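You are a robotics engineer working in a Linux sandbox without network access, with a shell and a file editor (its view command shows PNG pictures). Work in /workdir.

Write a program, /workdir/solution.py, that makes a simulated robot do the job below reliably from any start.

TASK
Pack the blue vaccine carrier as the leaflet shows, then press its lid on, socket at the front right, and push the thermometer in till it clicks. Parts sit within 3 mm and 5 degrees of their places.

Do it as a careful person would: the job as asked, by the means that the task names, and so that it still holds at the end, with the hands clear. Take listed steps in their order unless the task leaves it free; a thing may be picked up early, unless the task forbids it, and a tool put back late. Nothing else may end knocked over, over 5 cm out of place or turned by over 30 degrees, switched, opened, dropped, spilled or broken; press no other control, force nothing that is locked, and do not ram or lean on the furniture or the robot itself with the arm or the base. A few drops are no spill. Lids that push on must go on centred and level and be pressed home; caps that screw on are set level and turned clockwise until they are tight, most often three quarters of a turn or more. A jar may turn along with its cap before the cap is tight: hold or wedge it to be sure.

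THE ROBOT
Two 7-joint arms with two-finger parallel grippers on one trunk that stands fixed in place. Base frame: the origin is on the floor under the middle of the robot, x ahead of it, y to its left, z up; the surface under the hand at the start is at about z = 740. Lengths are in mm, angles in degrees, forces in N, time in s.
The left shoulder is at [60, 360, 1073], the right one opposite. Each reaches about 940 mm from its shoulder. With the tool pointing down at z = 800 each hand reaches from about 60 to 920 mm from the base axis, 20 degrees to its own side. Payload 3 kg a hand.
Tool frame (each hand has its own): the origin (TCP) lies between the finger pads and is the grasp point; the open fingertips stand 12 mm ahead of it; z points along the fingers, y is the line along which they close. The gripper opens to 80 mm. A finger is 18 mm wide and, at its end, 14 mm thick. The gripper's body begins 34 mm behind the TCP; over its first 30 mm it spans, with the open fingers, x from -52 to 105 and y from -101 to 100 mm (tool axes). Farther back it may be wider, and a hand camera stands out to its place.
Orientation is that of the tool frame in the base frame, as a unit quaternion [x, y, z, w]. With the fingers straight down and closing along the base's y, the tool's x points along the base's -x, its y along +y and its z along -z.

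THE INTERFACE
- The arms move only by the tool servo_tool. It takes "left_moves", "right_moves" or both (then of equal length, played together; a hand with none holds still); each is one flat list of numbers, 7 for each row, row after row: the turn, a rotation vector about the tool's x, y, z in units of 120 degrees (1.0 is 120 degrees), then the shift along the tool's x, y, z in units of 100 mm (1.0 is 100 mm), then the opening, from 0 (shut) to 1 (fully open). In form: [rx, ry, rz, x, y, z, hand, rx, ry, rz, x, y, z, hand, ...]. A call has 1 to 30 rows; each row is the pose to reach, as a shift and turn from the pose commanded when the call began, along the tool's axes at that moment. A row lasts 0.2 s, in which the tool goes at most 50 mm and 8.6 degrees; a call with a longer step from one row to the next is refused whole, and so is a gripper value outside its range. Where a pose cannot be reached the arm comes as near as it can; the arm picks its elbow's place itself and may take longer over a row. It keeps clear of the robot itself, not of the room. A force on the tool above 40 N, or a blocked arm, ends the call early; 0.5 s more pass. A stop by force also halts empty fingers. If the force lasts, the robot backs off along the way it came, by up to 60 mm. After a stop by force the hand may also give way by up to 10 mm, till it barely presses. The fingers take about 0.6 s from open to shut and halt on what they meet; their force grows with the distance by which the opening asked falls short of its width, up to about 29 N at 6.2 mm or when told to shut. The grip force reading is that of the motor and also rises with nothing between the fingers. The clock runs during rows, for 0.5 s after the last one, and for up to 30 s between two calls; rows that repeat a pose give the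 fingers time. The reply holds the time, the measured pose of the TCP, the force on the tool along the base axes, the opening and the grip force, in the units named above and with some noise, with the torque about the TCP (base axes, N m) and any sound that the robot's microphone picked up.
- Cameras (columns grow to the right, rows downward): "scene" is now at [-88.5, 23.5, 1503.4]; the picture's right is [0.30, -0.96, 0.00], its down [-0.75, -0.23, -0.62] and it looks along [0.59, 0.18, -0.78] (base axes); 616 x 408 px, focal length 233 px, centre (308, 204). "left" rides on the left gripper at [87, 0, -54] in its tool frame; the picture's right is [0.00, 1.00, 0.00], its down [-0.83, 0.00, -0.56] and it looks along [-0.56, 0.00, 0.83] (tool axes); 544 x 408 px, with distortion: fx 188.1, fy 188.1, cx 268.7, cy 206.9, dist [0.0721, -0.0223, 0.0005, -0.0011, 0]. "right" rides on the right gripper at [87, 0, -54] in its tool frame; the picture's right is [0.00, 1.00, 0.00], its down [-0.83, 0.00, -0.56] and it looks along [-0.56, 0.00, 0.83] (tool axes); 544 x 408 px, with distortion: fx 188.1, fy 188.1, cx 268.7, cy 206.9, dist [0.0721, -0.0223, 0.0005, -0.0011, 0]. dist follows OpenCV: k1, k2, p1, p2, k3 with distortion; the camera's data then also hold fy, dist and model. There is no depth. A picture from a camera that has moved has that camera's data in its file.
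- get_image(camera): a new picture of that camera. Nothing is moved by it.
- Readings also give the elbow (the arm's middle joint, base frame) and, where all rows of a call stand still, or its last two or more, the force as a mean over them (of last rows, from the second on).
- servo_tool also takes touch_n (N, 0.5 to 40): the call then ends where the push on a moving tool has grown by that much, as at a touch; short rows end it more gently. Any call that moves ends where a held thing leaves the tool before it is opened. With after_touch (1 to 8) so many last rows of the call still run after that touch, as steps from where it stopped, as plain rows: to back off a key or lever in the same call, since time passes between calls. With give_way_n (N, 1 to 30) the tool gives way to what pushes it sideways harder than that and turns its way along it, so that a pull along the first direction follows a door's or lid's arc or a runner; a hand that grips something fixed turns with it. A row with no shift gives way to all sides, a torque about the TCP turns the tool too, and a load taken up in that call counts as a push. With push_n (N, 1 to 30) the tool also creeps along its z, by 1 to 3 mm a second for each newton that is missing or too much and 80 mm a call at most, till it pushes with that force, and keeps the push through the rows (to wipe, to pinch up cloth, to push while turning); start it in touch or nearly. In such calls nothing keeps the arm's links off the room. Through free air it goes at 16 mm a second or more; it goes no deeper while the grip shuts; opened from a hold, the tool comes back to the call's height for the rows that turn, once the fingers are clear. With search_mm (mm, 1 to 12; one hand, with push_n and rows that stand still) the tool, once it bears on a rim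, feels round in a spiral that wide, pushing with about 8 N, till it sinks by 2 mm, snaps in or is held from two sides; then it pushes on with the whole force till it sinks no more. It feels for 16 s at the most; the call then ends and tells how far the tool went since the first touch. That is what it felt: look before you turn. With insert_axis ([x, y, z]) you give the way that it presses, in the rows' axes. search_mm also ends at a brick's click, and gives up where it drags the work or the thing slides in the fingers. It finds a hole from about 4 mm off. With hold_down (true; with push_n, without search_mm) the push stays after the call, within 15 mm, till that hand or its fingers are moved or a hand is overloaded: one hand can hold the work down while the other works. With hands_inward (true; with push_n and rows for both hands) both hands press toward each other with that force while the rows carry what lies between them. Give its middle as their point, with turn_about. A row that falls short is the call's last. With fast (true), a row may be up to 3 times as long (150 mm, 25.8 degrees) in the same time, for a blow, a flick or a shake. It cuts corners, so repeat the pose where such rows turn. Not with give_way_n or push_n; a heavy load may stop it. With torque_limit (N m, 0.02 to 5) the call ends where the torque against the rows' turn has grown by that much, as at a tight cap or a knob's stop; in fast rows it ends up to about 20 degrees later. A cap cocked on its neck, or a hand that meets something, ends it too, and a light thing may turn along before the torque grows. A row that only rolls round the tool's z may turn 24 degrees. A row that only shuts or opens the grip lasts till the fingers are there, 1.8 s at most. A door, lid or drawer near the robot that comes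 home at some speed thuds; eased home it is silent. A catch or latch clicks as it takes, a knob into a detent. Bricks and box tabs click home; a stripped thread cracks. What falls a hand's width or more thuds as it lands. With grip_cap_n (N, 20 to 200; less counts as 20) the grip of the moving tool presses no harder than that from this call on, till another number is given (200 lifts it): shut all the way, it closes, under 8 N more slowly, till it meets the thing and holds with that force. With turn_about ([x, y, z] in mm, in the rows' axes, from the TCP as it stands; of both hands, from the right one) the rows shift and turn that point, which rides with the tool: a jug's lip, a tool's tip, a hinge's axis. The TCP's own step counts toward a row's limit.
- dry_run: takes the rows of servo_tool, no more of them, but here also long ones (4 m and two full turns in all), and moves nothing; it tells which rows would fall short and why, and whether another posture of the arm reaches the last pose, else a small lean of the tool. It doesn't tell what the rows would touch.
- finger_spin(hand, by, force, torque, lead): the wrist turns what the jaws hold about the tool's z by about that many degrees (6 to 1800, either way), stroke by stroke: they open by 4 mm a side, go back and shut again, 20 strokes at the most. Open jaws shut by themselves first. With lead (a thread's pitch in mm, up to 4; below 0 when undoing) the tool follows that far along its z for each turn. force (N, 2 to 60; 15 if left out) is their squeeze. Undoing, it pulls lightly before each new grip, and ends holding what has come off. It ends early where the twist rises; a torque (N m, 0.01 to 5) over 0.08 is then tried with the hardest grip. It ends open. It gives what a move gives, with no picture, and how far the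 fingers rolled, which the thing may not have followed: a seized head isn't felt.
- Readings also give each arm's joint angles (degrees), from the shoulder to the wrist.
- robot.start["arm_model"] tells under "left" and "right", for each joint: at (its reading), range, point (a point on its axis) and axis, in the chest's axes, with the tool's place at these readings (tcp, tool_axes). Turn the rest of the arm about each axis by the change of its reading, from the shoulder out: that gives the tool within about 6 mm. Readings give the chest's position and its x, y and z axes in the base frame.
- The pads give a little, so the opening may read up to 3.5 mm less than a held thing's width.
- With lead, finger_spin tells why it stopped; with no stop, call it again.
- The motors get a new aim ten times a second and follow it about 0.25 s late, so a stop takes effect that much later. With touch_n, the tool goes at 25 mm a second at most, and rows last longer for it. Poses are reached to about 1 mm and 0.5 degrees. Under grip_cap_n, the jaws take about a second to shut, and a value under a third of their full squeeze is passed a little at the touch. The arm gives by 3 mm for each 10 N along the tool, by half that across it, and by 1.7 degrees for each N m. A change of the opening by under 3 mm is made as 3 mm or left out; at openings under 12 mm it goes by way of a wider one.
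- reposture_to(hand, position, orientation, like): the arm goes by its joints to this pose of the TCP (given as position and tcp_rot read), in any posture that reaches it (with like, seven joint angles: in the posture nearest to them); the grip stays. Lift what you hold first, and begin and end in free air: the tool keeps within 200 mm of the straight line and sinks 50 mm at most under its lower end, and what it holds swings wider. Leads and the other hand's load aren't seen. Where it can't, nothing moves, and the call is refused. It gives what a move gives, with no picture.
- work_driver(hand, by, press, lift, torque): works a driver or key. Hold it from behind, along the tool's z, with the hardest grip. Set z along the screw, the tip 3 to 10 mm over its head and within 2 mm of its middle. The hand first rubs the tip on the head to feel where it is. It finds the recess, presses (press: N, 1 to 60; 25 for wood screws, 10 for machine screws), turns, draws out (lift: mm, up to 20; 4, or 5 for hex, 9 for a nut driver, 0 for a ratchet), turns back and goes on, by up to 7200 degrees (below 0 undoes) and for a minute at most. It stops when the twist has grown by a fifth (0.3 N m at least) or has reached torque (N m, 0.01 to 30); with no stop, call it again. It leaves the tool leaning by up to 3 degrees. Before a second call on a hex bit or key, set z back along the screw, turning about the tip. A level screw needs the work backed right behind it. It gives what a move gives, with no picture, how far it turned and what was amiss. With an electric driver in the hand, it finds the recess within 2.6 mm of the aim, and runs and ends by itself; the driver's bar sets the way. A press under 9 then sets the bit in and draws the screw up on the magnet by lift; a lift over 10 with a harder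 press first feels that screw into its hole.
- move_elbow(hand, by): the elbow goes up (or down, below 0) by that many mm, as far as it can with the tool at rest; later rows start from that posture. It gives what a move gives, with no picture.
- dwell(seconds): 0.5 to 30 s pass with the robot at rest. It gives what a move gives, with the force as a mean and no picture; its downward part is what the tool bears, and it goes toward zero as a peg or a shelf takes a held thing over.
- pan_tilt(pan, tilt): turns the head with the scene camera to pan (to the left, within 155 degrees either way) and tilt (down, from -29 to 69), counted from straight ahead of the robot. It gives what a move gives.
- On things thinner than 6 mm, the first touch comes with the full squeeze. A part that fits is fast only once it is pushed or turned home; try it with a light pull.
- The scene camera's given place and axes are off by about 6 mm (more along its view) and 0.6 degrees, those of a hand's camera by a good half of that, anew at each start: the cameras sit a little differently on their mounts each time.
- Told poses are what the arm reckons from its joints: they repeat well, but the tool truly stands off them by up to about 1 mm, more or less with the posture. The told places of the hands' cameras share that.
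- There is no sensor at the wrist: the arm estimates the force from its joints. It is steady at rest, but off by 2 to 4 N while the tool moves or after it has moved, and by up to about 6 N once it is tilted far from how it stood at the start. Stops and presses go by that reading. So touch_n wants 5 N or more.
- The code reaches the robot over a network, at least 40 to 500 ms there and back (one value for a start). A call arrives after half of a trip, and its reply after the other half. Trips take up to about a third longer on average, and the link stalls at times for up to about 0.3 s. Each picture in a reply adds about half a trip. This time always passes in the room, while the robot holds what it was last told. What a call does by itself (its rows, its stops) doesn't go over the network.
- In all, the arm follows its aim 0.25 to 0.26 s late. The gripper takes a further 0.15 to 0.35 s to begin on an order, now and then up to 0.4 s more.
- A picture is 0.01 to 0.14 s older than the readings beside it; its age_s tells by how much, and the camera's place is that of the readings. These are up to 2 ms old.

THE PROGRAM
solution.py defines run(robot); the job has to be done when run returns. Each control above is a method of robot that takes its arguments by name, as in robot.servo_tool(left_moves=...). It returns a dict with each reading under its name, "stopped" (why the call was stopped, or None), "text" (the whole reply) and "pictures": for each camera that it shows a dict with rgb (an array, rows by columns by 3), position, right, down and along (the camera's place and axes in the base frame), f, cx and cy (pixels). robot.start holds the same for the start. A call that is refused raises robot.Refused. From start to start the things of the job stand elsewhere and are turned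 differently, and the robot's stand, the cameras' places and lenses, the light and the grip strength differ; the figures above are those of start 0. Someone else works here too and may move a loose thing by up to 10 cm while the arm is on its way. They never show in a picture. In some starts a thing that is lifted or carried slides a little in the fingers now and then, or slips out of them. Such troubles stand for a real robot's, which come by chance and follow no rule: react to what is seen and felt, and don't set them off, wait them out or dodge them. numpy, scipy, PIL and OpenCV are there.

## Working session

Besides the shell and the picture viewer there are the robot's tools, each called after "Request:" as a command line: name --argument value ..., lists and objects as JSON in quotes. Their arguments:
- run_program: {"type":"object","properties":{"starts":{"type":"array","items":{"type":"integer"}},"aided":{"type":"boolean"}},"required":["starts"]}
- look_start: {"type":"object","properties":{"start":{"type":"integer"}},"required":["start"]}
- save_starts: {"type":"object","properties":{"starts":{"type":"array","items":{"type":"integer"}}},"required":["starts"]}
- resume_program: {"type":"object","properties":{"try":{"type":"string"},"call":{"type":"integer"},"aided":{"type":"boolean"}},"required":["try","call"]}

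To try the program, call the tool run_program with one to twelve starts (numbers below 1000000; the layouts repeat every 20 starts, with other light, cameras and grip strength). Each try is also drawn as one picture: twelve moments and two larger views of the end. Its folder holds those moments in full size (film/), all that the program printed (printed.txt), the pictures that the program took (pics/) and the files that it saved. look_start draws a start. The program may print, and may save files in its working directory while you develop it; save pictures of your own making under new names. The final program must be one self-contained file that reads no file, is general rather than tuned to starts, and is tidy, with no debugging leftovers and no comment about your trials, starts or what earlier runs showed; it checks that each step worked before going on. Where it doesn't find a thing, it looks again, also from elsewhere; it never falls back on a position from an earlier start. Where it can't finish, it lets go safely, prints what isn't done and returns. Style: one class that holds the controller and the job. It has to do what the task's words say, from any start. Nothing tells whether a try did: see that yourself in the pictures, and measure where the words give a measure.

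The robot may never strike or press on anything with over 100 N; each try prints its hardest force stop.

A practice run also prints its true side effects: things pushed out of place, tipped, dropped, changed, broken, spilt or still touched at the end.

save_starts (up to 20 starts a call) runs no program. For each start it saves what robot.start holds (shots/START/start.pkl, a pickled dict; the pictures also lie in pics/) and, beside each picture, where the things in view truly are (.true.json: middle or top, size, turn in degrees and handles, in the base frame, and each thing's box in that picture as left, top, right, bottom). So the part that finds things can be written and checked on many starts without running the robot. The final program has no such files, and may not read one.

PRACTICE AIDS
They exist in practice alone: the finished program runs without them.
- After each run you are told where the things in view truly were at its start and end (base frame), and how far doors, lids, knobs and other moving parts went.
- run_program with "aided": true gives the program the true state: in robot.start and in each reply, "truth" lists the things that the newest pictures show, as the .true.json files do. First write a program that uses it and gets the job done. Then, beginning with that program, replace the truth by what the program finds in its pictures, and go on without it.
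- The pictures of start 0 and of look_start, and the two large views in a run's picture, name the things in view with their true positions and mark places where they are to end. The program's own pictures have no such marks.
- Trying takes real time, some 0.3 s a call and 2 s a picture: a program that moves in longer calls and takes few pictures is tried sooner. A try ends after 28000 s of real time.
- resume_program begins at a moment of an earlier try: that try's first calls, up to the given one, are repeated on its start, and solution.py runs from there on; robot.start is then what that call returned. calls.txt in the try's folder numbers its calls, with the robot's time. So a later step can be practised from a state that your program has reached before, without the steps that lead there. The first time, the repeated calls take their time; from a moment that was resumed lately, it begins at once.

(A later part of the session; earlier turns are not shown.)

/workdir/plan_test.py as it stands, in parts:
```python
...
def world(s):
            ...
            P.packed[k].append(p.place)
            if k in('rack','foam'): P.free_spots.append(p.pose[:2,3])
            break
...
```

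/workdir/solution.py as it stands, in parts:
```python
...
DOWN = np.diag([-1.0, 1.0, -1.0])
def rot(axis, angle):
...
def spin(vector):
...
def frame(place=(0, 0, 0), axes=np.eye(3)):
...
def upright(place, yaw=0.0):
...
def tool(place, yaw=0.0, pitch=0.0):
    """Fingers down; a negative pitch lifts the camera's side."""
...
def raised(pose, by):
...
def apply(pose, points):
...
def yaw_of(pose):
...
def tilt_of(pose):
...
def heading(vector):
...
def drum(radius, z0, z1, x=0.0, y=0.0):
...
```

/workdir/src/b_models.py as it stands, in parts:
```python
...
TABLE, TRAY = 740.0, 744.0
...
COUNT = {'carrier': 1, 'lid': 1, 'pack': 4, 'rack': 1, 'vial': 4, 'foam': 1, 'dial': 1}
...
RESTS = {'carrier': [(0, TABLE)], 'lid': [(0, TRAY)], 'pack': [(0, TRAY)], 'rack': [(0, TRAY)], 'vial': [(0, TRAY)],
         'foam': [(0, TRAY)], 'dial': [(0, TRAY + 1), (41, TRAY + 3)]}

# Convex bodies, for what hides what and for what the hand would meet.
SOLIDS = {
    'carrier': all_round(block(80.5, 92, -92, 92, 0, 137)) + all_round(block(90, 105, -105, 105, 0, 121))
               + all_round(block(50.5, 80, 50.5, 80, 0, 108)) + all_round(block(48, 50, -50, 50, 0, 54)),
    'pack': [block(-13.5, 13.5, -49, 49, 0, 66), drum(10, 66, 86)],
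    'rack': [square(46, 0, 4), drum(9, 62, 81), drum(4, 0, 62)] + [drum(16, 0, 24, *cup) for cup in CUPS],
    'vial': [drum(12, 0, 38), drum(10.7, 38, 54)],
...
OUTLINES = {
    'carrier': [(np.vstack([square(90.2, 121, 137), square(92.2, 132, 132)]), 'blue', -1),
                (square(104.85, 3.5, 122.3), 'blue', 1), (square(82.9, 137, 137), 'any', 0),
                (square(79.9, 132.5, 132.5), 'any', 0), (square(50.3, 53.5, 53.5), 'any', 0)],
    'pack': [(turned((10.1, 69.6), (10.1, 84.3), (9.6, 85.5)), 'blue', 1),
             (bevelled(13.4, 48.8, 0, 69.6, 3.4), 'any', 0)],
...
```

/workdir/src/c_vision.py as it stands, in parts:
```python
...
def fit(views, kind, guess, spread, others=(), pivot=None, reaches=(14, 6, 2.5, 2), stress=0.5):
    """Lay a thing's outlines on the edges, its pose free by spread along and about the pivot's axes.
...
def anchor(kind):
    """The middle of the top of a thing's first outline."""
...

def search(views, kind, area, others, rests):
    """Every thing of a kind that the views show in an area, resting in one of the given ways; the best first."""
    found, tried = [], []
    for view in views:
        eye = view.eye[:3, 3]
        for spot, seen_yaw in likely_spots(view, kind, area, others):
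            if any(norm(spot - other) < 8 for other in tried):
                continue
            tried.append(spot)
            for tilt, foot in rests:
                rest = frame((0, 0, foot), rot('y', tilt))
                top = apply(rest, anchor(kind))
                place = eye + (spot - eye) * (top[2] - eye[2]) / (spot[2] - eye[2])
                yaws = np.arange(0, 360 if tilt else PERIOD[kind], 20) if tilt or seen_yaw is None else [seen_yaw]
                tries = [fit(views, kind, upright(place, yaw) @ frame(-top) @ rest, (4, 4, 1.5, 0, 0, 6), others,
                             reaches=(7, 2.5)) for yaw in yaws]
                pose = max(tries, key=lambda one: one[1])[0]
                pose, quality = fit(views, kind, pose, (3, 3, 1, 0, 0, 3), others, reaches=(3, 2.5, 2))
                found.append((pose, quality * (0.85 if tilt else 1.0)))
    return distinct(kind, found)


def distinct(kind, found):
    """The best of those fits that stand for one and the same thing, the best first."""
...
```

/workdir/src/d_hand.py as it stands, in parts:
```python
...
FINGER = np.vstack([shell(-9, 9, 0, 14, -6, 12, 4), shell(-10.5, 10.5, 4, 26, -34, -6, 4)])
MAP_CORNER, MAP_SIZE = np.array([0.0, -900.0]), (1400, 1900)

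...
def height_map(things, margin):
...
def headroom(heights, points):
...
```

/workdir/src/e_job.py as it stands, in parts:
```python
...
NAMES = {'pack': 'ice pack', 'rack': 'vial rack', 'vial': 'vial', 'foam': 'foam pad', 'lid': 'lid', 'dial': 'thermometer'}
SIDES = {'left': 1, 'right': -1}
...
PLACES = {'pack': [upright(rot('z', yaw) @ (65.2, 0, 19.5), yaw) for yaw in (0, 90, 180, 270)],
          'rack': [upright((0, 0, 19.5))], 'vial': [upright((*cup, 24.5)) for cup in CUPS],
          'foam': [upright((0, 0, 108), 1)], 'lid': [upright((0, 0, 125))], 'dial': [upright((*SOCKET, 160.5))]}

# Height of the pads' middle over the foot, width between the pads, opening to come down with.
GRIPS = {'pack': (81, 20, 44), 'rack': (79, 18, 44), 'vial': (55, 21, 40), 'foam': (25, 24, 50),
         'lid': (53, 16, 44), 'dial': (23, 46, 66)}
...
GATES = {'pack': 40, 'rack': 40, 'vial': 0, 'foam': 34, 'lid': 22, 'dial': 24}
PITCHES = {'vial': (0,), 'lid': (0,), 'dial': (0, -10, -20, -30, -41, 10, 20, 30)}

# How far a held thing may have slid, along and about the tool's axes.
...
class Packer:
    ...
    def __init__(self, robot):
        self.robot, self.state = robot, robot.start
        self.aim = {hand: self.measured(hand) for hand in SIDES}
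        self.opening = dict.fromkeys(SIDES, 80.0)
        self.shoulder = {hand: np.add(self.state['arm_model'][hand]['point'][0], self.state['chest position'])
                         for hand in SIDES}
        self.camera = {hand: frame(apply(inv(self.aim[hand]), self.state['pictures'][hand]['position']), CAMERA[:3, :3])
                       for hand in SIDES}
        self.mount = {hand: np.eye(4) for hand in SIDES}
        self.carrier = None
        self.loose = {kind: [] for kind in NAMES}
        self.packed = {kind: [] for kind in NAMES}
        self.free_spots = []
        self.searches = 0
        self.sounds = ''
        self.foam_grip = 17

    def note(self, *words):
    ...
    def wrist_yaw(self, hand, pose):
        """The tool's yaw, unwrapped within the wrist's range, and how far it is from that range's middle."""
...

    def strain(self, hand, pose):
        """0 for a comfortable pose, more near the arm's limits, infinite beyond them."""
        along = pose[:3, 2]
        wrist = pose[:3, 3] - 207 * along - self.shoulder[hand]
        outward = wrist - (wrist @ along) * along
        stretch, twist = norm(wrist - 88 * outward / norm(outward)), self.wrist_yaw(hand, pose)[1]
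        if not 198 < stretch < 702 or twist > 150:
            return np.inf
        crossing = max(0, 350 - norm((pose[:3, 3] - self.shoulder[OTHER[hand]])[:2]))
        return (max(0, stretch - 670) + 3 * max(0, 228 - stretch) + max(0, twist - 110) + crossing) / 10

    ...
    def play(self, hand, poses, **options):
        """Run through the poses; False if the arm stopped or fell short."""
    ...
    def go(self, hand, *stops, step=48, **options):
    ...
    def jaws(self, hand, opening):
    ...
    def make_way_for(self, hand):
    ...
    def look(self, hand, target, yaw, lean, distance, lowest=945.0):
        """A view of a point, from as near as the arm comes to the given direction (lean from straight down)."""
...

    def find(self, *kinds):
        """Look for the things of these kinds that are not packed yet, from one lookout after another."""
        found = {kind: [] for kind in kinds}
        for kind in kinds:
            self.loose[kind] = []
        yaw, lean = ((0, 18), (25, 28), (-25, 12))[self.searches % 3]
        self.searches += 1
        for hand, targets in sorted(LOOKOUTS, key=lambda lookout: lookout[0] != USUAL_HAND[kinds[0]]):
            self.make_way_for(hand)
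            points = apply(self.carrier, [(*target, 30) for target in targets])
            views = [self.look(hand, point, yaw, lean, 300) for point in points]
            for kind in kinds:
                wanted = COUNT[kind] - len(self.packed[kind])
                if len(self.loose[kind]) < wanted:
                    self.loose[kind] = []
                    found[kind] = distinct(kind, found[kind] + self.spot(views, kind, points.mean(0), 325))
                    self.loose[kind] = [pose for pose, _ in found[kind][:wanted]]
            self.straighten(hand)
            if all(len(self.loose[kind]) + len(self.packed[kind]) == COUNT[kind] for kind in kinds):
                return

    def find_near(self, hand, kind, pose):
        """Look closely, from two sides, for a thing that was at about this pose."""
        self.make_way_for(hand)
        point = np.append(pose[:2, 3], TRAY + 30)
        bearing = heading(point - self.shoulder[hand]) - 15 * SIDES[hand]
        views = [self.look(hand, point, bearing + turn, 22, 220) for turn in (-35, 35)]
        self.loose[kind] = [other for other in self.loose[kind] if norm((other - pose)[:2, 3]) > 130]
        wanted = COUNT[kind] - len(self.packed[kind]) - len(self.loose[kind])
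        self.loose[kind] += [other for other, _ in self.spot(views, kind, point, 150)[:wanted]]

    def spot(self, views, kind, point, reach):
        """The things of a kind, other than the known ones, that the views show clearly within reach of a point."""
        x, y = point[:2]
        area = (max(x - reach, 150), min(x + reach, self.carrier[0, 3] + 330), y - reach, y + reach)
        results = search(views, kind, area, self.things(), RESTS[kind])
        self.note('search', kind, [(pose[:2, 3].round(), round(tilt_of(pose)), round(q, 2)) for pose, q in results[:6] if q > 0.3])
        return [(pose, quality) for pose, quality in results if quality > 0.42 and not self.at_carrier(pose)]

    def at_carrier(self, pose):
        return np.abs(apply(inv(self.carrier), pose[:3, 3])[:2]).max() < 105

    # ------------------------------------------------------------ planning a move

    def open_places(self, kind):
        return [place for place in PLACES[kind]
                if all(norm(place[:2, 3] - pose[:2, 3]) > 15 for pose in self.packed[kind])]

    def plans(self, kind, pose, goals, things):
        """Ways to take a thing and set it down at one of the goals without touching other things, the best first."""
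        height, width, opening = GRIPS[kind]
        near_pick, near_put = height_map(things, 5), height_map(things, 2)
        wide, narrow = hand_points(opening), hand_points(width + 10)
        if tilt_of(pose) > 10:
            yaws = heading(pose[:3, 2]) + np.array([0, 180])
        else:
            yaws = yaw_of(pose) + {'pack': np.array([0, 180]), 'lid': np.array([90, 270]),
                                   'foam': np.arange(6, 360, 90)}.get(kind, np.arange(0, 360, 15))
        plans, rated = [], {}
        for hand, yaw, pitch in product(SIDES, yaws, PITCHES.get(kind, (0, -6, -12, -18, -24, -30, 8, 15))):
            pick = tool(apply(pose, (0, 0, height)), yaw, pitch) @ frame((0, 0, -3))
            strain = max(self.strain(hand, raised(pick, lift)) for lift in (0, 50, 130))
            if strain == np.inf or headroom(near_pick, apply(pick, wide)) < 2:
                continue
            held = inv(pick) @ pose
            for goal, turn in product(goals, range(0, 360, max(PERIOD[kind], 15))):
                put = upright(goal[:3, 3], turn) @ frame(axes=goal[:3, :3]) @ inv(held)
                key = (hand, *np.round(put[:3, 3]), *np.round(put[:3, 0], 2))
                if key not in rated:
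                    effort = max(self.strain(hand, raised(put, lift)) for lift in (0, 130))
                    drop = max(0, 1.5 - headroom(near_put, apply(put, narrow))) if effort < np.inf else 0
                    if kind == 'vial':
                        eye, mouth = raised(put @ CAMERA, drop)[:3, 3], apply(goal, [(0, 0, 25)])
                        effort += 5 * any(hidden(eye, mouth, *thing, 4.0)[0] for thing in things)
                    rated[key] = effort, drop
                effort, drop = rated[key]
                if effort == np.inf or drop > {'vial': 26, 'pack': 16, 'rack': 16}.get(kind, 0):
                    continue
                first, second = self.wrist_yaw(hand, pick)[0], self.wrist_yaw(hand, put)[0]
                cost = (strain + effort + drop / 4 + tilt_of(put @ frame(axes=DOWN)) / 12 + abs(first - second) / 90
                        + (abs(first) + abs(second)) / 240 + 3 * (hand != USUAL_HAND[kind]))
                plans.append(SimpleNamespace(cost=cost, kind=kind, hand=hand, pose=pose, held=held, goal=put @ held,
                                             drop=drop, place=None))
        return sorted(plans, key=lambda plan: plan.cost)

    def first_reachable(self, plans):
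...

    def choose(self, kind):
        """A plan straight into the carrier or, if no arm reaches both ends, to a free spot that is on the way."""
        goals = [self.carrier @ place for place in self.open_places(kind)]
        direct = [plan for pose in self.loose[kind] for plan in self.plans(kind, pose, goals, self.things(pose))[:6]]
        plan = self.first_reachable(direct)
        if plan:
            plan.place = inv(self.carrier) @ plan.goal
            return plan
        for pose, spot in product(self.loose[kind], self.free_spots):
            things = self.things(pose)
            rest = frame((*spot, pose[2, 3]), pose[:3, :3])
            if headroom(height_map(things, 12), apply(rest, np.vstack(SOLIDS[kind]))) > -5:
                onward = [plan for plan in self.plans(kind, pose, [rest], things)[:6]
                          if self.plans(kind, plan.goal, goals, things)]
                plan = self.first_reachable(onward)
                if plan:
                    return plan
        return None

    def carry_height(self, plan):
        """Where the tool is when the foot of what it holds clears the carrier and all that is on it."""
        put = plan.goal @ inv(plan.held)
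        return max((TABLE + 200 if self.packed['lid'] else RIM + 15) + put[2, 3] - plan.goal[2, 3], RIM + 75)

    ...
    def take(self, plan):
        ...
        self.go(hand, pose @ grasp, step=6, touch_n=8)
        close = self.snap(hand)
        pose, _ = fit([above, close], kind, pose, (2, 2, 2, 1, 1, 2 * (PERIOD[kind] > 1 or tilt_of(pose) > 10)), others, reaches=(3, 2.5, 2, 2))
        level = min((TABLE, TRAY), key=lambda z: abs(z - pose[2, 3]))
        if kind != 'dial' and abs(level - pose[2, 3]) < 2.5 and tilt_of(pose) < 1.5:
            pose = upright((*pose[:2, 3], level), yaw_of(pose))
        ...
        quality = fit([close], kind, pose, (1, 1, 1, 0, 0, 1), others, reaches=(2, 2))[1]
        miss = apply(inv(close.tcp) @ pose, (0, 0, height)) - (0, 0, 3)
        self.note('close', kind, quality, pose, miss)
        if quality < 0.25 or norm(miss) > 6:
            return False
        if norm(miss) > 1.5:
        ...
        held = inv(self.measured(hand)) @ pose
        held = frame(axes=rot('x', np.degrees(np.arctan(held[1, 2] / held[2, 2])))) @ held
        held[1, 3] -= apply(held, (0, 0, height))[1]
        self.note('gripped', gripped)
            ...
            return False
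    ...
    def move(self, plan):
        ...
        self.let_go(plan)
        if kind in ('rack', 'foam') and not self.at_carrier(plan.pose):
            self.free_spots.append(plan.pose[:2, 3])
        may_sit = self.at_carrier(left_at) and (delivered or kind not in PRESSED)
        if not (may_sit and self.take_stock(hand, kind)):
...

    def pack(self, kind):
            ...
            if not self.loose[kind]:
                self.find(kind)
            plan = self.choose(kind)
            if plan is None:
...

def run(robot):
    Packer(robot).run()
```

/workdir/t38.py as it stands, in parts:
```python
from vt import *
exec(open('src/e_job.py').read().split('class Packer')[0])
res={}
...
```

```bash
cd /workdir && cp -r src src_014 && python3 - <<'E'
def edit(f):
    global s,fn
    if 'fn' in globals(): open(fn,'w').write(s)
    fn=f; s=open(f).read() if f else None
def rep(a,b):
    global s
    assert s.count(a)==1,(s.count(a),a)
    s=s.replace(a,b)
edit('src/b_models.py')
rep("""
# Convex bodies, for what hides""","""FALLEN = {'pack': [(35, TRAY + 8), (65, TRAY + 13), (90, TRAY + 14), (105, TRAY + 22)], 'vial': [(90, TRAY + 12)]}

# Convex bodies, for what hides""")
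edit('src/c_vision.py')
rep('''def search(views, kind, area, others, rests):
    """Every thing of a kind that the views show in an area, resting in one of the given ways; the best first."""
    found, tried = [], []
''','''def search(views, kind, area, others, rests, play=0):
    """Every thing of a kind that the views show in an area, resting about in one of the given ways; the best first."""
    found, tried = [], []
    slack = play * np.array([0, 0, 3, 6, 6, 0])
''')
rep("""                top = apply(rest, anchor(kind))
""","""                top = apply(rest, OUTLINES[kind][0][0].mean(0) if play else anchor(kind))
""")
rep("""@ rest, (4, 4, 1.5, 0, 0, 6), others,
                             reaches=(7, 2.5)) for yaw in yaws]""","""@ rest, slack + (4, 4, 1.5, 0, 0, 6),
                             others, reaches=(7, 2.5)) for yaw in yaws]""")
rep("fit(views, kind, pose, (3, 3, 1, 0, 0, 3), others, reaches=(3, 2.5, 2))","fit(views, kind, pose, slack + (3, 3, 1, 0, 0, 3), others, reaches=(3, 2.5, 2))")
edit('src/e_job.py')
rep("""        self.free_spots = []
""","""        self.vacated = []
""")
rep('''    def strain(self, hand, pose):
        """0 for a comfortable pose, more near the arm's limits, infinite beyond them."""
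        along = pose[:3, 2]
        wrist = pose[:3, 3] - 207 * along - self.shoulder[hand]
        outward = wrist - (wrist @ along) * along
        stretch, twist = norm(wrist - 88 * outward / norm(outward)), self.wrist_yaw(hand, pose)[1]
''','''    def wrist(self, hand, pose):
        flange, along = apply(pose, (0, 0, -207)), pose[:3, 2]
        inward = np.cross(along, np.cross(self.shoulder[hand] - flange, along))
        return flange + 88 * inward / norm(inward)

    def strain(self, hand, pose):
        """0 for a comfortable pose, more near the arm's limits, infinite beyond them."""
        stretch, twist = norm(self.wrist(hand, pose) - self.shoulder[hand]), self.wrist_yaw(hand, pose)[1]
''')
rep('''    def find(self, *kinds):''','''    def find(self, *kinds, fallen=False):''')
rep('''self.spot(views, kind, points.mean(0), 325))''','''self.spot(views, kind, points.mean(0), 325, fallen))''')
a=s.index("    def find_near(self"); b=s.index("    def at_carrier(self")
s=s[:a]+'''    def find_near(self, hand, kind, pose):
        """Look closely, from two sides and if need be from two more, for a thing that was at about this pose."""
        self.make_way_for(hand)
        point = np.append(pose[:2, 3], TRAY + 30)
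        bearing = heading(point - self.shoulder[hand]) - 15 * SIDES[hand]
        views = [self.look(hand, point, bearing + turn, 22, 220) for turn in (-35, 35)]
        self.loose[kind] = [other for other in self.loose[kind] if norm((other - pose)[:2, 3]) > 130]
        wanted = COUNT[kind] - len(self.packed[kind]) - len(self.loose[kind])
        found = self.spot(views, kind, point, 150)
        if len(found) < wanted:
            views += [self.look(hand, point, bearing + turn * SIDES[hand], -10, 260) for turn in (25, -90)]
            others = self.things() + [(kind, other) for other, _ in found]
            for lift in (0, 20):
                there = fit(views, kind, raised(pose, lift), (5, 5, 5, 4, 4, 4), others, reaches=(20, 10, 5, 2.5, 2, 2))
                self.note('there?', kind, there[1], there[0])
                found += [there] * (there[1] > 0.45)
            found = distinct(kind, found + self.spot(views, kind, point, 200, fallen=True))
        self.loose[kind] += [other for other, _ in found[:wanted]]

    def spot(self, views, kind, point, reach, fallen=False):
        """The things of a kind, other than the known ones, that the views show clearly within reach of a point."""
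        x, y = point[:2]
        area = (max(x - reach, 150), min(x + reach, self.carrier[0, 3] + 330), y - reach, y + reach)
        results = search(views, kind, area, self.things(), RESTS[kind])
        if fallen and kind in FALLEN:
            others = self.things() + [(kind, pose) for pose, quality in results if quality > 0.55]
            results = distinct(kind, results + search(views, kind, area, others, FALLEN[kind], play=1))
        self.note('search', kind, [(pose[:2, 3].round(), round(tilt_of(pose)), round(q, 2)) for pose, q in results[:6] if q > 0.3])
        return [(pose, quality) for pose, quality in results if quality > 0.42 and not self.at_carrier(pose)]

'''+s[b:]
rep('''        plans, rated = [], {}
        for hand, yaw, pitch in product(SIDES, yaws, PITCHES.get(kind, (0, -6, -12, -18, -24, -30, 8, 15))):
            pick = tool(apply(pose, (0, 0, height)), yaw, pitch) @ frame((0, 0, -3))
            strain = max(self.strain(hand, raised(pick, lift)) for lift in (0, 50, 130))
            if strain == np.inf or headroom(near_pick, apply(pick, wide)) < 2:
                continue
            held = inv(pick) @ pose
''','''        plans, rated, fallen = [], {}, kind in FALLEN and tilt_of(pose) > 10
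        for hand, yaw, pitch in product(SIDES, yaws, PITCHES.get('fallen' if fallen else kind, PITCHES['others'])):
            pick = tool(apply(pose, (0, 0, height + 2 * fallen)) + (0, 0, 3 * fallen), yaw, pitch) @ frame((0, 0, -3))
            held = inv(pick) @ pose
            strain = max(self.strain(hand, raised(pick, lift)) for lift in (0, 50, 130))
            if strain == np.inf or held[2, 2] > 0.1 or self.room(near_pick, hand, pick, wide) < 2:
                continue
''')
rep("headroom(near_put, apply(put, narrow))","self.room(near_put, hand, put, narrow)")
rep("""                if effort == np.inf or drop > {'vial': 26, 'pack': 16, 'rack': 16}.get(kind, 0):""",
"""                if effort == np.inf or drop > DROPS.get(kind, 0) * self.at_carrier(goal):""")
rep("""PITCHES = {'vial': (0,), 'lid': (0,), 'dial': (0, -10, -20, -30, -41, 10, 20, 30)}
""","""PITCHES = {'vial': (0,), 'lid': (0,), 'dial': (0, -10, -20, -30, -41, 10, 20, 30), 'fallen': range(-50, 21, 5),
           'others': (0, -6, -12, -18, -24, -30, 8, 15)}
# How far above its seat a thing may be let go where the hand is too wide for the carrier.
DROPS = {'vial': 26, 'pack': 16, 'rack': 16}
""")
rep('''    def plans(self, kind''','''    def room(self, heights, hand, pose, points):
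        """How far the hand, given by some points, and the wrist stay above the things below them."""
        return headroom(heights, np.vstack([apply(pose, points), WRIST + self.wrist(hand, pose)]))

    def plans(self, kind''')
a=s.index("    def choose(self"); b=s.index("    def carry_height(self")
s=s[:a]+'''    def spare_places(self, kind, things):
        """Level places where a thing of this kind can stand for a while."""
        hosts = ('rack', 'foam', 'vial') if kind == 'vial' else ('rack', 'foam') if kind == 'dial' else (kind,)
        places = [pose for host, pose in self.vacated if host in hosts]
        if kind == 'pack':
            places += [lid @ place for lid in self.loose['lid'] for place in ON_LID]
        heights = height_map(things, 3)
        return [place for place in places if headroom(heights, apply(place, np.vstack(SOLIDS[kind]))) > -5]

    def detours(self, kind, pose, goals, steps):
        """Plans that bring a thing to a spare place from which it gets to a goal in so many more steps.

        A fallen thing that cannot be stood up from where it lies is first laid down another way round.
        """
        things = self.things(pose)
        places = self.spare_places(kind, things)
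        if steps > 1:
            places = [place @ frame((0, 0, 13), rot('y', 90)) @ frame((0, 0, -35)) for place in places]
        onward = {}
        for plan in self.plans(kind, pose, places, things)[:60]:
            key = tuple(np.round(plan.goal[:3, 3] + 10 * plan.goal[:3, 2]))
            if key not in onward:
                onward[key] = bool(self.plans(kind, plan.goal, goals, things))
            if onward[key]:
                yield plan

    def choose(self, kind):
        """A plan straight into the carrier or, if there is none, to a spare place that is on the way."""
        goals = [self.carrier @ place for place in self.open_places(kind)]
        plan = self.first_reachable([plan for pose in self.loose[kind] if not self.at_carrier(pose)
                                     for plan in self.plans(kind, pose, goals, self.things(pose))[:6]])
        if plan:
            plan.place = inv(self.carrier) @ plan.goal
            return plan
        return self.first_reachable([plan for pose in self.loose[kind] for plan in self.detours(kind, pose, goals, 1)])

'''+s[b:]
rep("""        miss = apply(inv(close.tcp) @ pose, (0, 0, height)) - (0, 0, 3)
""","""        miss = (pose @ grasp - close.tcp)[:3, 3]
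""")
rep("""        held = frame(axes=rot('x', np.degrees(np.arctan(held[1, 2] / held[2, 2])))) @ held
""","""        held = frame(axes=spin(np.degrees(np.cross(held[:3, 2], held[:3, 2] * (1, 0, 1))))) @ held
""")
rep("""        if kind in ('rack', 'foam') and not self.at_carrier(plan.pose):
            self.free_spots.append(plan.pose[:2, 3])
""","""        if tilt_of(plan.pose) < 3 and abs(plan.pose[2, 3] - TRAY) < 5:
            self.vacated.append((kind, upright(plan.pose[:3, 3], yaw_of(plan.pose))))
""")
rep("""                self.find(kind)
""","""                self.find(kind, fallen=True)
""")
rep("""# Height of the pads' middle""","""# Places on the lid where an ice pack can stand for a while.
ON_LID = [upright((55, 0, 32)), upright((-55, 30, 32)), upright((0, 78, 32), 90)]

# Height of the pads' middle""")
edit('src/d_hand.py')
rep("MAP_CORNER,","WRIST = np.vstack([drum(radius, z, z)[::6] for radius, z in ((25, -70), (55, -50), (75, -15))])\nMAP_CORNER,")
edit('src/z_dev.py')
rep("def run(robot):","""    tipped=0
    def carry(s,plan):
        if plan.kind==SAB and s.tipped<2 and tilt_of(plan.pose)<5 and plan.place is not None and len(s.packed[SAB])==2*s.tipped:
            s.tipped+=1; h=plan.hand; rng=np.random.default_rng(int(s.state['clock']*10)); sign=rng.choice([-1,1])
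            s.go(h,raised(s.aim[h],25),step=12); t=s.aim[h]@frame(axes=rot('y',sign*(22 if SAB=='pack' else 35)))
            if SAB=='vial': t=frame(t[:3,3],rot('z',rng.uniform(-30,30))@t[:3,:3])
            s.go(h,t); s.go(h,raised(t,-15),step=6,touch_n=6); s.jaws(h,44); s.play(h,[s.aim[h]]*3); s.state['stopped']='TIPPED: the held thing left the tool'; s.note('TIPPED',sign); return False
        return super().carry(plan)
    def pack(s,kind):
        if SAB=='vial' and kind=='pack': s.packed[kind]=list(PLACES[kind]); return True
        if SAB and list(NAMES).index(kind)>list(NAMES).index(SAB): raise RuntimeError('the test is over')
        return super().pack(kind)
def run(robot):""")
edit(None)
E
cat > build.py <<'E'
import sys,glob
parts=[f for f in sorted(glob.glob('/workdir/src/*.py')) if 'z_dev' not in f]
s=''.join(open(f).read() for f in parts)
sab=next((a[4:] for a in sys.argv if a.startswith('sab=')),None)
if 'final' not in sys.argv: s+=f'\nSAB={sab!r}\n'+open('/workdir/src/z_dev.py').read()
open('/workdir/solution.py','w').write(s); compile(s,'solution.py','exec'); print(len(s.splitlines()),'lines')
E
sed -i "s/if k in('rack','foam'): P.free_spots.append(p.pose\[:2,3\])/P.vacated.append((k,p.pose))/" plan_test.py; python3 plan_test.py 3 10 16 19
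cat > t44.py <<'E'
from plan_test import *
import time
rng=np.random.default_rng(0); kind=sys.argv[1]; tot=[0,0]
for s in range(20):
    out=[]
    for trial in range(4):
        P=world(s)
        if kind=='vial':
            P.loose['pack']=[]; P.packed['pack']=list(PLACES['pack']); P.vacated.append(('rack',P.loose['rack'].pop())); P.packed['rack']=list(PLACES['rack'])
        if len(P.loose[kind])<4: continue
        p=P.loose[kind][trial]; P.vacated.append((kind,p)); rest=[o for o in P.loose[kind] if o is not p]
        # the others are packed first
        P.loose[kind]=[]; P.vacated+=[(kind,o) for o in rest]; free=rng.integers(4); P.packed[kind]=[pl for i,pl in enumerate(PLACES[kind]) if i!=free]
        H=height_map(P.things(),1)
        for _ in range(200):
            if kind=='vial': q=upright(p[:3,3]+(*rng.normal(size=2)*20,12.3),rng.uniform(0,360))@frame(axes=rot('y',90))
            else:
                t=rng.choice([40,60,90,90,100]); q=p@upright((0,0,0),rng.choice([0,180])+rng.normal()*10)@frame((13.5+rng.normal()*5,0,9*(t>90)),rot('y',t))@frame((-13.5,0,0))
            pts=apply(q,np.vstack(SOLIDS[kind])); hr=headroom(H,pts)
            if hr>-6 and (kind=='vial' or t>=90 or headroom(H,apply(q,[(13.5,0,z) for z in range(20,70,4)]))<12): break
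        else: out.append('-'); continue
        P.loose[kind]=[q]; t0=time.time(); pl=P.choose(kind); tot[1]+=1; tot[0]+=pl is not None
        out.append(f"[{tilt_of(q):.0f}>{heading(q[:3,2]):.0f} "+('NONE' if pl is None else f"{pl.hand[0]}{pl.cost:.0f} {tilt_of(q@inv(pl.held)@frame(axes=DOWN)):.0f}/{tilt_of(pl.goal@inv(pl.held)@frame(axes=DOWN)):.0f}{'' if pl.place is None else ' direct'}{' lie' if tilt_of(pl.goal)>10 else ''}")+f" {time.time()-t0:.0f}s]")
    print(s,*out,flush=True)
print(tot)
E
python3 t44.py vial; python3 t44.py pack
```

```text
3 pL0.2 pL0.2 pL0.9 pL0.9 rL3.7/d2 vL8.4 vL8.4 vL9.9 vR0.0>relay vL10.7 fL3.1 lL0.8 dR0.9/t10
10 pL0.2 pL0.2 pL0.9 pL0.9 rR0.9/d2 vR5.4 vR6.2 vR7.0 vR0.1>relay vL9.6 fR0.8/t8 lL0.8 dR0.1
16 pL0.1 pL0.1 pL0.9 pL0.9 rR3.4/t8/d6 vR6.9 vL8.4 vL10.3 vR0.1>relay vL11.0 fR1.4/t15 lL0.8 dR0.1
19 pL1.0 pL2.4/t12/d5 pL6.5 pL10.1/t30/d15 rR0.7/d2 vR5.4 vR5.5 vR6.1 vR13.4 fR0.1 lL0.8 dR0.1
0 [90>6 NONE 0s] [90>-142 r6 20/70 1s] [90>-66 r4 50/40 2s] [90>12 r3 50/40 2s]
1 [90>-165 l17 50/40 2s] [90>10 NONE 0s] [90>-138 l18 50/40 1s] [90>-7 r7 45/45 2s]
2 [90>140 r5 50/40 3s] [90>-171 r6 20/70 3s] [90>-24 r4 50/40 2s] [90>116 r4 50/40 3s]
3 [90>-40 r10 0/90 1s] [90>121 NONE 0s] [90>83 l10 20/70 1s] [90>71 r4 50/40 2s]
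4 [90>-118 r9 0/90 2s] [90>-26 r7 20/70 3s] [90>-2 NONE 0s] [90>-87 r7 20/70 2s]
5 [90>149 r5 50/40 3s] [90>-24 NONE 0s] [90>-12 NONE 0s] [90>-10 NONE 0s]
6 [90>84 l10 20/70 2s] [90>-25 NONE 0s] [90>10 NONE 0s] [90>-87 r7 20/70 2s]
7 [90>-57 r4 50/40 1s] [90>155 r5 50/40 3s] [90>87 l10 20/70 2s] [90>45 r4 50/40 3s]
8 [90>-69 r4 50/40 2s] [90>149 l17 50/40 2s] [90>133 r4 50/40 3s] [90>-55 r4 45/45 2s]
9 [90>28 NONE 0s] [90>-107 r7 20/70 1s] [90>176 r5 50/40 3s] [90>111 r4 50/40 2s]
10 [90>-176 r6 20/70 3s] [90>114 r4 50/40 2s] [90>-120 r6 20/70 1s] [90>-91 r7 20/70 1s]
11 [90>-119 l16 50/40 1s] [90>142 r5 50/40 3s] [90>70 l10 20/70 1s] [90>32 r9 20/70 3s]
12 [90>-82 r7 20/70 2s] [90>115 r4 50/40 3s] [90>-152 r6 20/70 1s] [90>23 NONE 0s]
13 [90>-46 r4 50/40 3s] [90>-84 r8 50/40 2s] [90>25 r10 20/70 3s] [90>-177 r6 20/70 3s]
14 [90>71 NONE 0s] [90>-72 r5 50/40 2s] [90>-124 l18 45/45 1s] [90>-59 r4 50/40 2s]
15 [90>-79 r7 20/70 2s] [90>-44 r7 20/70 3s] [90>-72 r13 0/90 2s] [90>81 r4 50/40 2s]
16 [90>41 l11 10/80 2s] [90>-92 r7 20/70 2s] [90>-64 r6 50/40 3s] [90>-179 r6 20/70 3s]
17 [90>-49 NONE 0s] [90>-84 r7 20/70 2s] [90>27 r4 50/40 4s] [90>153 r5 50/40 4s]
18 [90>-114 r6 20/70 2s] [90>-150 r10 0/90 3s] [90>-63 r7 20/70 4s] [90>141 r5 50/40 3s]
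19 [90>46 NONE 0s] [90>69 NONE 0s] [90>-36 r7 20/70 3s] [90>118 r4 50/40 3s]
[65, 80]
0 [90>-163 r29 45/45 0s] [100>-176 NONE 0s] [40>94 l4 20/20 direct 0s] [60>114 l5 15/45 0s]
1 [60>10 l3 50/10 direct 0s] [60>-5 l2 50/10 direct 0s] [40>87 l4 45/5 direct 0s] [60>99 l5 15/45 0s]
2 [60>21 l4 50/10 direct 0s] [60>-18 l3 30/30 0s] [90>-98 NONE 0s] [40>78 l4 40/0 direct 0s]
3 [90>170 l6 20/70 0s] [90>175 l8 10/80 0s] [60>-92 l18 30/90 0s] [40>88 l4 40/0 direct 0s]
4 [90>176 l9 0/90 0s] [90>159 NONE 0s] [40>75 l1 40/0 direct 0s] [90>-98 NONE 0s]
5 [90>180 l15 5/95 0s] [100>-166 NONE 0s] [60>86 NONE 0s] [60>119 l5 15/45 0s]
6 [90>166 NONE 0s] [90>155 r43 5/85 0s] [60>-100 l12 30/90 0s] [60>-105 NONE 0s]
7 [90>-159 l7 15/75 0s] [100>176 NONE 0s] [60>86 l7 45/15 direct 0s] [90>-93 NONE 0s]
8 [90>179 NONE 0s] [60>167 r20 50/10 direct 0s] [40>97 l4 20/20 direct 0s] [60>91 l4 20/40 0s]
9 [90>-172 l6 20/70 0s] [100>-151 NONE 0s] [60>83 l7 45/15 direct 0s] [60>93 l4 15/45 0s]
10 [100>-172 NONE 0s] [90>-166 l10 5/95 0s] [60>78 NONE 0s] [60>81 l4 45/15 direct 0s]
11 [100>173 NONE 0s] [90>150 NONE 0s] [90>-110 NONE 0s] [40>65 l1 45/5 direct 0s]
12 [90>-173 r24 50/40 0s] [90>-167 r19 50/40 0s] [60>107 NONE 0s] [60>-96 l14 30/90 0s]
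13 [90>176 NONE 0s] [90>-162 r33 50/40 0s] [40>108 l4 20/20 direct 0s] [40>96 l4 20/20 direct 0s]
14 [90>-173 NONE 0s] [60>-11 l4 15/45 0s] [60>107 NONE 0s] [40>86 l4 45/5 direct 0s]
15 [100>-147 NONE 0s] [60>17 l4 45/15 direct 0s] [100>-79 NONE 0s] [90>-72 NONE 0s]
16 [90>-173 l8 5/85 0s] [60>-167 r20 40/20 direct 0s] [40>97 l4 40/0 direct 0s] [40>108 l4 20/20 direct 0s]
17 [60>164 l4 20/40 0s] [90>171 NONE 0s] [40>77 l2 40/0 direct 0s] [40>65 l1 40/0 direct 0s]
18 [90>-179 l9 5/95 0s] [60>-169 l7 25/85 0s] [60>77 l7 45/15 direct 0s] [60>94 l9 40/20 direct 0s]
19 [60>-10 l9 35/25 direct 0s] [60>-180 r31 50/10 direct 0s] [60>84 NONE 0s] [60>99 l5 15/45 0s]
[54, 80]
```

```bash
cd /workdir && cat > ed.py <<'E'
s=fn=None
def edit(f):
    global s,fn
    if fn: open(fn,'w').write(s)
    fn=f; s=open(f).read() if f else None
def rep(a,b,n=1):
    global s
    assert s.count(a)==n,(s.count(a),a)
    s=s.replace(a,b)
def between(a,b,new):
    global s
    assert s.count(a)==1,(s.count(a),a)
    i=s.index(a); j=s.index(b,i+1); s=s[:i]+new+s[j:]
E
python3 - <<'E'
from ed import *
edit('src/e_job.py')
between("    def detours(self","    def carry_height(self",'''    def detours(self, kind, pose, places, goals):
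        """Plans that bring a thing to one of these places, rated together with its way on from there to a goal."""
        things, onward, plans = self.things(pose), {}, []
        for plan in self.plans(kind, pose, places, things):
            key = tuple(np.round(apply(plan.goal, (0, 0, 50)) / 20))
            if key not in onward and len(onward) < 30:
                onward[key] = self.plans(kind, plan.goal, goals, things)
            if onward.get(key):
                plan.cost += onward[key][0].cost
                plans.append(plan)
        return plans

    def choose(self, kind):
        """A plan straight into the carrier or, if there is none, to a spare place that is on the way.

        A fallen thing is stood up there; if that cannot be done from where it lies, it is first laid another way round.
        """
        goals = [self.carrier @ place for place in self.open_places(kind)]
        plan = self.first_reachable([plan for pose in self.loose[kind] if not self.at_carrier(pose)
                                     for plan in self.plans(kind, pose, goals, self.things(pose))[:6]])
        if plan:
            plan.place = inv(self.carrier) @ plan.goal
            return plan
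        for pose in self.loose[kind]:
            standing = self.spare_places(kind, self.things(pose))
            plan = self.first_reachable(self.detours(kind, pose, standing, goals))
            if not plan and kind in FALLEN and tilt_of(pose) > 10:
                lying = [place @ upright((0, 0, 13), turn) @ frame(axes=rot('y', 90)) @ frame((0, 0, -35))
                         for place in standing[:2] for turn in (0, 90)]
                plan = self.first_reachable(self.detours(kind, pose, lying, standing[:2]))
            if plan:
                return plan
        return None

''')
rep("""        if kind == 'pack':
            places += [lid @ place for lid in self.loose['lid'] for place in ON_LID]
""","""        if kind == 'pack':
            places = [lid @ place for lid in self.loose['lid'] for place in ON_LID] + places
""")
rep("""                if key not in rated:
""","""                if put[2, 2] > -0.6:
                    continue
                if key not in rated:
""")
edit(None)
E
sed -i 's/P.loose\[kind\]=\[q\]; t0/P.loose[kind]=[q]; t0/' t44.py; (python3 t44.py vial > o1.txt & python3 t44.py pack > o2.txt; wait); cat o1.txt o2.txt; nproc
```

```text
0 [90>6 NONE 0s] [90>-142 r6 0/0 lie 4s] [90>-66 r10 50/40 1s] [90>12 r9 50/40 1s]
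1 [90>-165 l23 50/40 1s] [90>10 NONE 0s] [90>-138 l25 50/40 1s] [90>-7 r14 45/45 1s]
2 [90>140 r11 50/40 1s] [90>-171 r12 50/40 1s] [90>-24 r10 50/40 1s] [90>116 r10 50/40 1s]
3 [90>-40 r8 5/5 lie 3s] [90>121 NONE 0s] [90>83 r5 0/0 lie 4s] [90>71 r13 50/40 1s]
4 [90>-118 l15 50/40 1s] [90>-26 r8 0/0 lie 5s] [90>-2 NONE 0s] [90>-87 r14 50/40 1s]
5 [90>149 r11 50/40 1s] [90>-24 NONE 0s] [90>-12 NONE 0s] [90>-10 NONE 0s]
6 [90>84 r5 0/0 lie 5s] [90>-25 NONE 0s] [90>10 NONE 0s] [90>-87 r14 50/40 1s]
7 [90>-57 r12 50/40 1s] [90>155 r13 50/40 1s] [90>87 r5 0/0 lie 5s] [90>45 r12 50/40 1s]
8 [90>-69 r9 50/40 1s] [90>149 l24 50/40 1s] [90>133 r11 50/40 1s] [90>-55 r10 45/45 1s]
9 [90>28 NONE 0s] [90>-107 r5 0/0 lie 6s] [90>176 r13 50/40 1s] [90>111 r13 50/40 1s]
10 [90>-176 l16 50/40 1s] [90>114 r10 50/40 1s] [90>-120 r6 0/0 lie 5s] [90>-91 r5 0/0 lie 6s]
11 [90>-119 l21 50/40 1s] [90>142 r10 50/40 1s] [90>70 r4 0/0 lie 4s] [90>32 r4 0/0 lie 5s]
12 [90>-82 r12 50/40 1s] [90>115 r10 50/40 1s] [90>-152 r5 0/0 lie 4s] [90>23 NONE 0s]
13 [90>-46 r9 50/40 1s] [90>-84 r13 50/40 1s] [90>25 r4 0/0 lie 6s] [90>-177 l13 50/40 1s]
14 [90>71 NONE 0s] [90>-72 r10 50/40 1s] [90>-124 l23 45/45 1s] [90>-59 r10 50/40 1s]
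15 [90>-79 r5 0/0 lie 6s] [90>-44 r4 0/0 lie 5s] [90>-72 l20 45/45 1s] [90>81 r11 50/40 1s]
16 [90>41 r4 0/0 lie 5s] [90>-92 r19 50/40 1s] [90>-64 r17 50/40 1s] [90>-179 r14 50/40 1s]
17 [90>-49 NONE 0s] [90>-84 r16 50/40 1s] [90>27 r9 50/40 1s] [90>153 r10 50/40 1s]
18 [90>-114 l14 50/40 1s] [90>-150 l17 50/40 1s] [90>-63 l13 50/40 1s] [90>141 r12 50/40 1s]
19 [90>46 NONE 0s] [90>69 NONE 0s] [90>-36 r5 0/0 lie 4s] [90>118 r10 50/40 1s]
[65, 80]
0 [90>-163 r30 45/45 0s] [100>-176 NONE 0s] [40>94 l4 20/20 direct 0s] [60>114 l5 15/45 0s]
1 [60>10 l3 50/10 direct 0s] [60>-5 l2 50/10 direct 0s] [40>87 l4 45/5 direct 0s] [60>99 l6 15/45 0s]
2 [60>21 l4 50/10 direct 0s] [60>-18 l4 30/30 0s] [90>-98 NONE 0s] [40>78 l4 40/0 direct 0s]
3 [90>170 l6 0/0 lie 0s] [90>175 l6 0/0 lie 0s] [60>-92 l10 30/0 lie 0s] [40>88 l4 40/0 direct 0s]
4 [90>176 l6 0/0 lie 0s] [90>159 NONE 0s] [40>75 l1 40/0 direct 0s] [90>-98 NONE 0s]
5 [90>180 l12 5/5 lie 0s] [100>-166 NONE 0s] [60>86 NONE 0s] [60>119 l5 15/45 0s]
6 [90>166 NONE 0s] [90>155 r34 15/15 lie 0s] [60>-100 l11 30/0 lie 0s] [60>-105 NONE 0s]
7 [90>-159 l6 0/0 lie 0s] [100>176 NONE 0s] [60>86 l7 45/15 direct 0s] [90>-93 NONE 0s]
8 [90>179 NONE 0s] [60>167 r20 50/10 direct 0s] [40>97 l4 20/20 direct 0s] [60>91 l5 20/40 0s]
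9 [90>-172 l6 0/0 lie 0s] [100>-151 NONE 0s] [60>83 l7 45/15 direct 0s] [60>93 l5 15/45 0s]
10 [100>-172 NONE 0s] [90>-166 r16 50/40 0s] [60>78 NONE 0s] [60>81 l4 45/15 direct 0s]
11 [100>173 NONE 0s] [90>150 NONE 0s] [90>-110 NONE 0s] [40>65 l1 45/5 direct 0s]
12 [90>-173 r26 50/40 0s] [90>-167 r21 50/40 0s] [60>107 NONE 0s] [60>-96 l13 30/0 lie 0s]
13 [90>176 NONE 0s] [90>-162 r36 50/40 0s] [40>108 l4 20/20 direct 0s] [40>96 l4 20/20 direct 0s]
14 [90>-173 NONE 0s] [60>-11 l4 15/45 0s] [60>107 NONE 0s] [40>86 l4 45/5 direct 0s]
15 [100>-147 NONE 0s] [60>17 l4 45/15 direct 0s] [100>-79 NONE 0s] [90>-72 NONE 0s]
16 [90>-173 l6 0/0 lie 0s] [60>-167 r20 40/20 direct 0s] [40>97 l4 40/0 direct 0s] [40>108 l4 20/20 direct 0s]
17 [60>164 l5 20/40 0s] [90>171 l12 5/5 lie 0s] [40>77 l2 40/0 direct 0s] [40>65 l1 40/0 direct 0s]
18 [90>-179 l6 5/5 lie 0s] [60>-169 l6 30/0 lie 0s] [60>77 l7 45/15 direct 0s] [60>94 l9 40/20 direct 0s]
19 [60>-10 l9 35/25 direct 0s] [60>-180 r31 50/10 direct 0s] [60>84 NONE 0s] [60>99 l6 15/45 0s]
[55, 80]
2
```

```bash
cd /workdir && sed -i "s/'vial': (55, 21, 40)/'vial': (55, 21, 34)/" src/e_job.py && python3 build.py sab=vial
```

```text
1249 lines
```

Request:
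run_program --starts '[42,45,48]' --aided true

```text
start 42: the program ran to its end; ended at 569 s after 271 calls; force stops 0; side effects: none; picture: runs/015_start42/film.png
truly, at the start (base frame, mm): insulated carrier middle [588.0, 132.0, 808.0], turned -89.0 degrees; ice pack middle [412.0, 539.0, 787.0], turned -77.0 degrees; ice pack middle [413.0, 387.0, 787.0], turned -94.0 degrees; ice pack middle [503.0, 333.0, 787.0], turned -4.0 degrees; ice pack middle [631.0, 325.0, 787.0], turned -4.0 degrees; vial rack middle [463.0, -55.0, 785.0], turned -90.0 degrees; vaccine vial middle [515.0, -190.0, 771.0], turned -149.0 degrees; vaccine vial middle [587.0, -223.0, 771.0], turned 46.0 degrees; vaccine vial middle [451.0, -189.0, 771.0], turned -7.0 degrees; vaccine vial middle [417.0, -139.0, 771.0], turned 179.0 degrees; foam pad middle [634.0, -78.0, 760.0], turned 89.0 degrees; carrier lid middle [586.0, 477.0, 776.0], turned -94.0 degrees; dial thermometer middle [643.0, -245.0, 760.0], turned -90.0 degrees; ice pack tray middle [538.0, 444.0, 746.0], turned -94.0 degrees; vial tray middle [558.0, -140.0, 750.0], turned -90.0 degrees
truly, at the end (base frame, mm): insulated carrier middle [588.0, 132.0, 808.0], turned -89.0 degrees; ice pack middle [412.0, 539.0, 787.0], turned -77.0 degrees; ice pack middle [413.0, 387.0, 787.0], turned -94.0 degrees; ice pack middle [503.0, 333.0, 787.0], turned -4.0 degrees; ice pack middle [631.0, 325.0, 787.0], turned -4.0 degrees; vial rack middle [588.0, 131.0, 801.0], turned -90.0 degrees; vaccine vial middle [562.0, 106.0, 792.0], turned 123.0 degrees; vaccine vial middle [614.0, 157.0, 792.0], turned 38.0 degrees; vaccine vial middle [614.0, 105.0, 792.0], turned -7.0 degrees; vaccine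 vial middle [562.0, 158.0, 792.0], turned -168.0 degrees; foam pad middle [635.0, -78.0, 760.0], turned 89.0 degrees; carrier lid middle [586.0, 477.0, 776.0], turned -94.0 degrees; dial thermometer middle [643.0, -245.0, 760.0], turned -90.0 degrees; ice pack tray middle [538.0, 444.0, 746.0], turned -94.0 degrees
Stopped, as the test is over. Not in place: 1 x foam pad, 1 x lid, 1 x thermometer.
clock 569.3 pictures 70 cpu 38

start 45: the program ran to its end; ended at 614 s after 311 calls; force stops 0; side effects: none; picture: runs/015_start45/film.png
truly, at the start (base frame, mm): insulated carrier middle [619.0, 57.0, 808.0], turned -90.0 degrees; ice pack middle [423.0, 425.0, 787.0], turned -84.0 degrees; ice pack middle [437.0, 286.0, 787.0], turned -84.0 degrees; ice pack middle [540.0, 239.0, 787.0], turned -179.0 degrees; ice pack middle [663.0, 261.0, 787.0], turned 6.0 degrees; vial rack middle [482.0, -162.0, 785.0], turned -85.0 degrees; vaccine vial middle [527.0, -250.0, 771.0], turned 120.0 degrees; vaccine vial middle [609.0, -337.0, 771.0], turned 30.0 degrees; vaccine vial middle [474.0, -242.0, 771.0], turned 7.0 degrees; vaccine vial middle [545.0, -296.0, 771.0], turned 77.0 degrees; foam pad middle [642.0, -183.0, 760.0], turned -85.0 degrees; carrier lid middle [593.0, 403.0, 776.0], turned -84.0 degrees; dial thermometer middle [678.0, -335.0, 760.0], turned -85.0 degrees; vial tray middle [584.0, -238.0, 750.0], turned -85.0 degrees; ice pack tray middle [552.0, 363.0, 746.0], turned -84.0 degrees; vaccine carrier leaflet middle [951.0, 56.0, 873.0], turned -87.0 degrees
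truly, at the end (base frame, mm): insulated carrier middle [619.0, 57.0, 808.0], turned -90.0 degrees; ice pack middle [423.0, 425.0, 787.0], turned -84.0 degrees; ice pack middle [437.0, 286.0, 787.0], turned -84.0 degrees; ice pack middle [540.0, 239.0, 787.0], turned -179.0 degrees; ice pack middle [663.0, 261.0, 787.0], turned 6.0 degrees; vial rack middle [620.0, 57.0, 801.0], turned -90.0 degrees; vaccine vial middle [646.0, 83.0, 792.0], turned 120.0 degrees; vaccine vial middle [624.0, -345.0, 756.0], turned 100.0 degrees; vaccine vial middle [646.0, 31.0, 792.0], turned 79.0 degrees; foam pad middle [642.0, -183.0, 760.0], turned -85.0 degrees; carrier lid middle [593.0, 403.0, 776.0], turned -84.0 degrees; dial thermometer middle [678.0, -335.0, 760.0], turned -85.0 degrees; ice pack tray middle [552.0, 363.0, 746.0], turned -84.0 degrees
Stopped, as the vial is not to be found or does not go in. Not in place: 1 x vial, 1 x foam pad, 1 x lid, 1 x thermometer.
clock 614.0 pictures 84 cpu 54

start 48: the program ran to its end; ended at 988 s after 452 calls; force stops 0; side effects: vc vial1 on the floor; picture: runs/015_start48/film.png
truly, at the start (base frame, mm): insulated carrier middle [461.0, 48.0, 808.0], turned -85.0 degrees; ice pack middle [338.0, 425.0, 787.0], turned -89.0 degrees; ice pack middle [339.0, 285.0, 787.0], turned -89.0 degrees; ice pack middle [433.0, 238.0, 787.0], turned 1.0 degrees; ice pack middle [561.0, 240.0, 787.0], turned 1.0 degrees; vial rack middle [367.0, -150.0, 785.0], turned -94.0 degrees; vaccine vial middle [480.0, -353.0, 771.0], turned 59.0 degrees; vaccine vial middle [380.0, -328.0, 771.0], turned 24.0 degrees; vaccine vial middle [426.0, -310.0, 771.0], turned 166.0 degrees; vaccine vial middle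 [388.0, -234.0, 771.0], turned 63.0 degrees; foam pad middle [521.0, -197.0, 760.0], turned -94.0 degrees; carrier lid middle [505.0, 388.0, 776.0], turned -89.0 degrees; dial thermometer middle [532.0, -354.0, 760.0], turned -94.0 degrees; vial tray middle [455.0, -243.0, 750.0], turned -94.0 degrees; vaccine carrier leaflet middle [832.0, 18.0, 873.0], turned -82.0 degrees; ice pack tray middle [460.0, 352.0, 746.0], turned -89.0 degrees
truly, at the end (base frame, mm): insulated carrier middle [461.0, 48.0, 808.0], turned -85.0 degrees; ice pack middle [338.0, 425.0, 787.0], turned -89.0 degrees; ice pack middle [339.0, 285.0, 787.0], turned -89.0 degrees; ice pack middle [433.0, 238.0, 787.0], turned 1.0 degrees; ice pack middle [561.0, 240.0, 787.0], turned 1.0 degrees; vial rack middle [461.0, 48.0, 801.0], turned -85.0 degrees; vaccine vial middle [490.0, 24.0, 792.0], turned 72.0 degrees; vaccine vial middle [195.0, -531.0, 12.0], turned 71.0 degrees; vaccine vial middle [484.0, 76.0, 792.0], turned 171.0 degrees; vaccine vial middle [434.0, 72.0, 792.0], turned 108.0 degrees; foam pad middle [521.0, -197.0, 760.0], turned -95.0 degrees; carrier lid middle [505.0, 388.0, 776.0], turned -89.0 degrees; dial thermometer middle [532.0, -353.0, 760.0], turned -95.0 degrees; ice pack tray middle [460.0, 352.0, 746.0], turned -89.0 degrees
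Stopped, as the vial is not to be found or does not go in. Not in place: 1 x vial, 1 x foam pad, 1 x lid, 1 x thermometer.
clock 987.8 pictures 139 cpu 159
```

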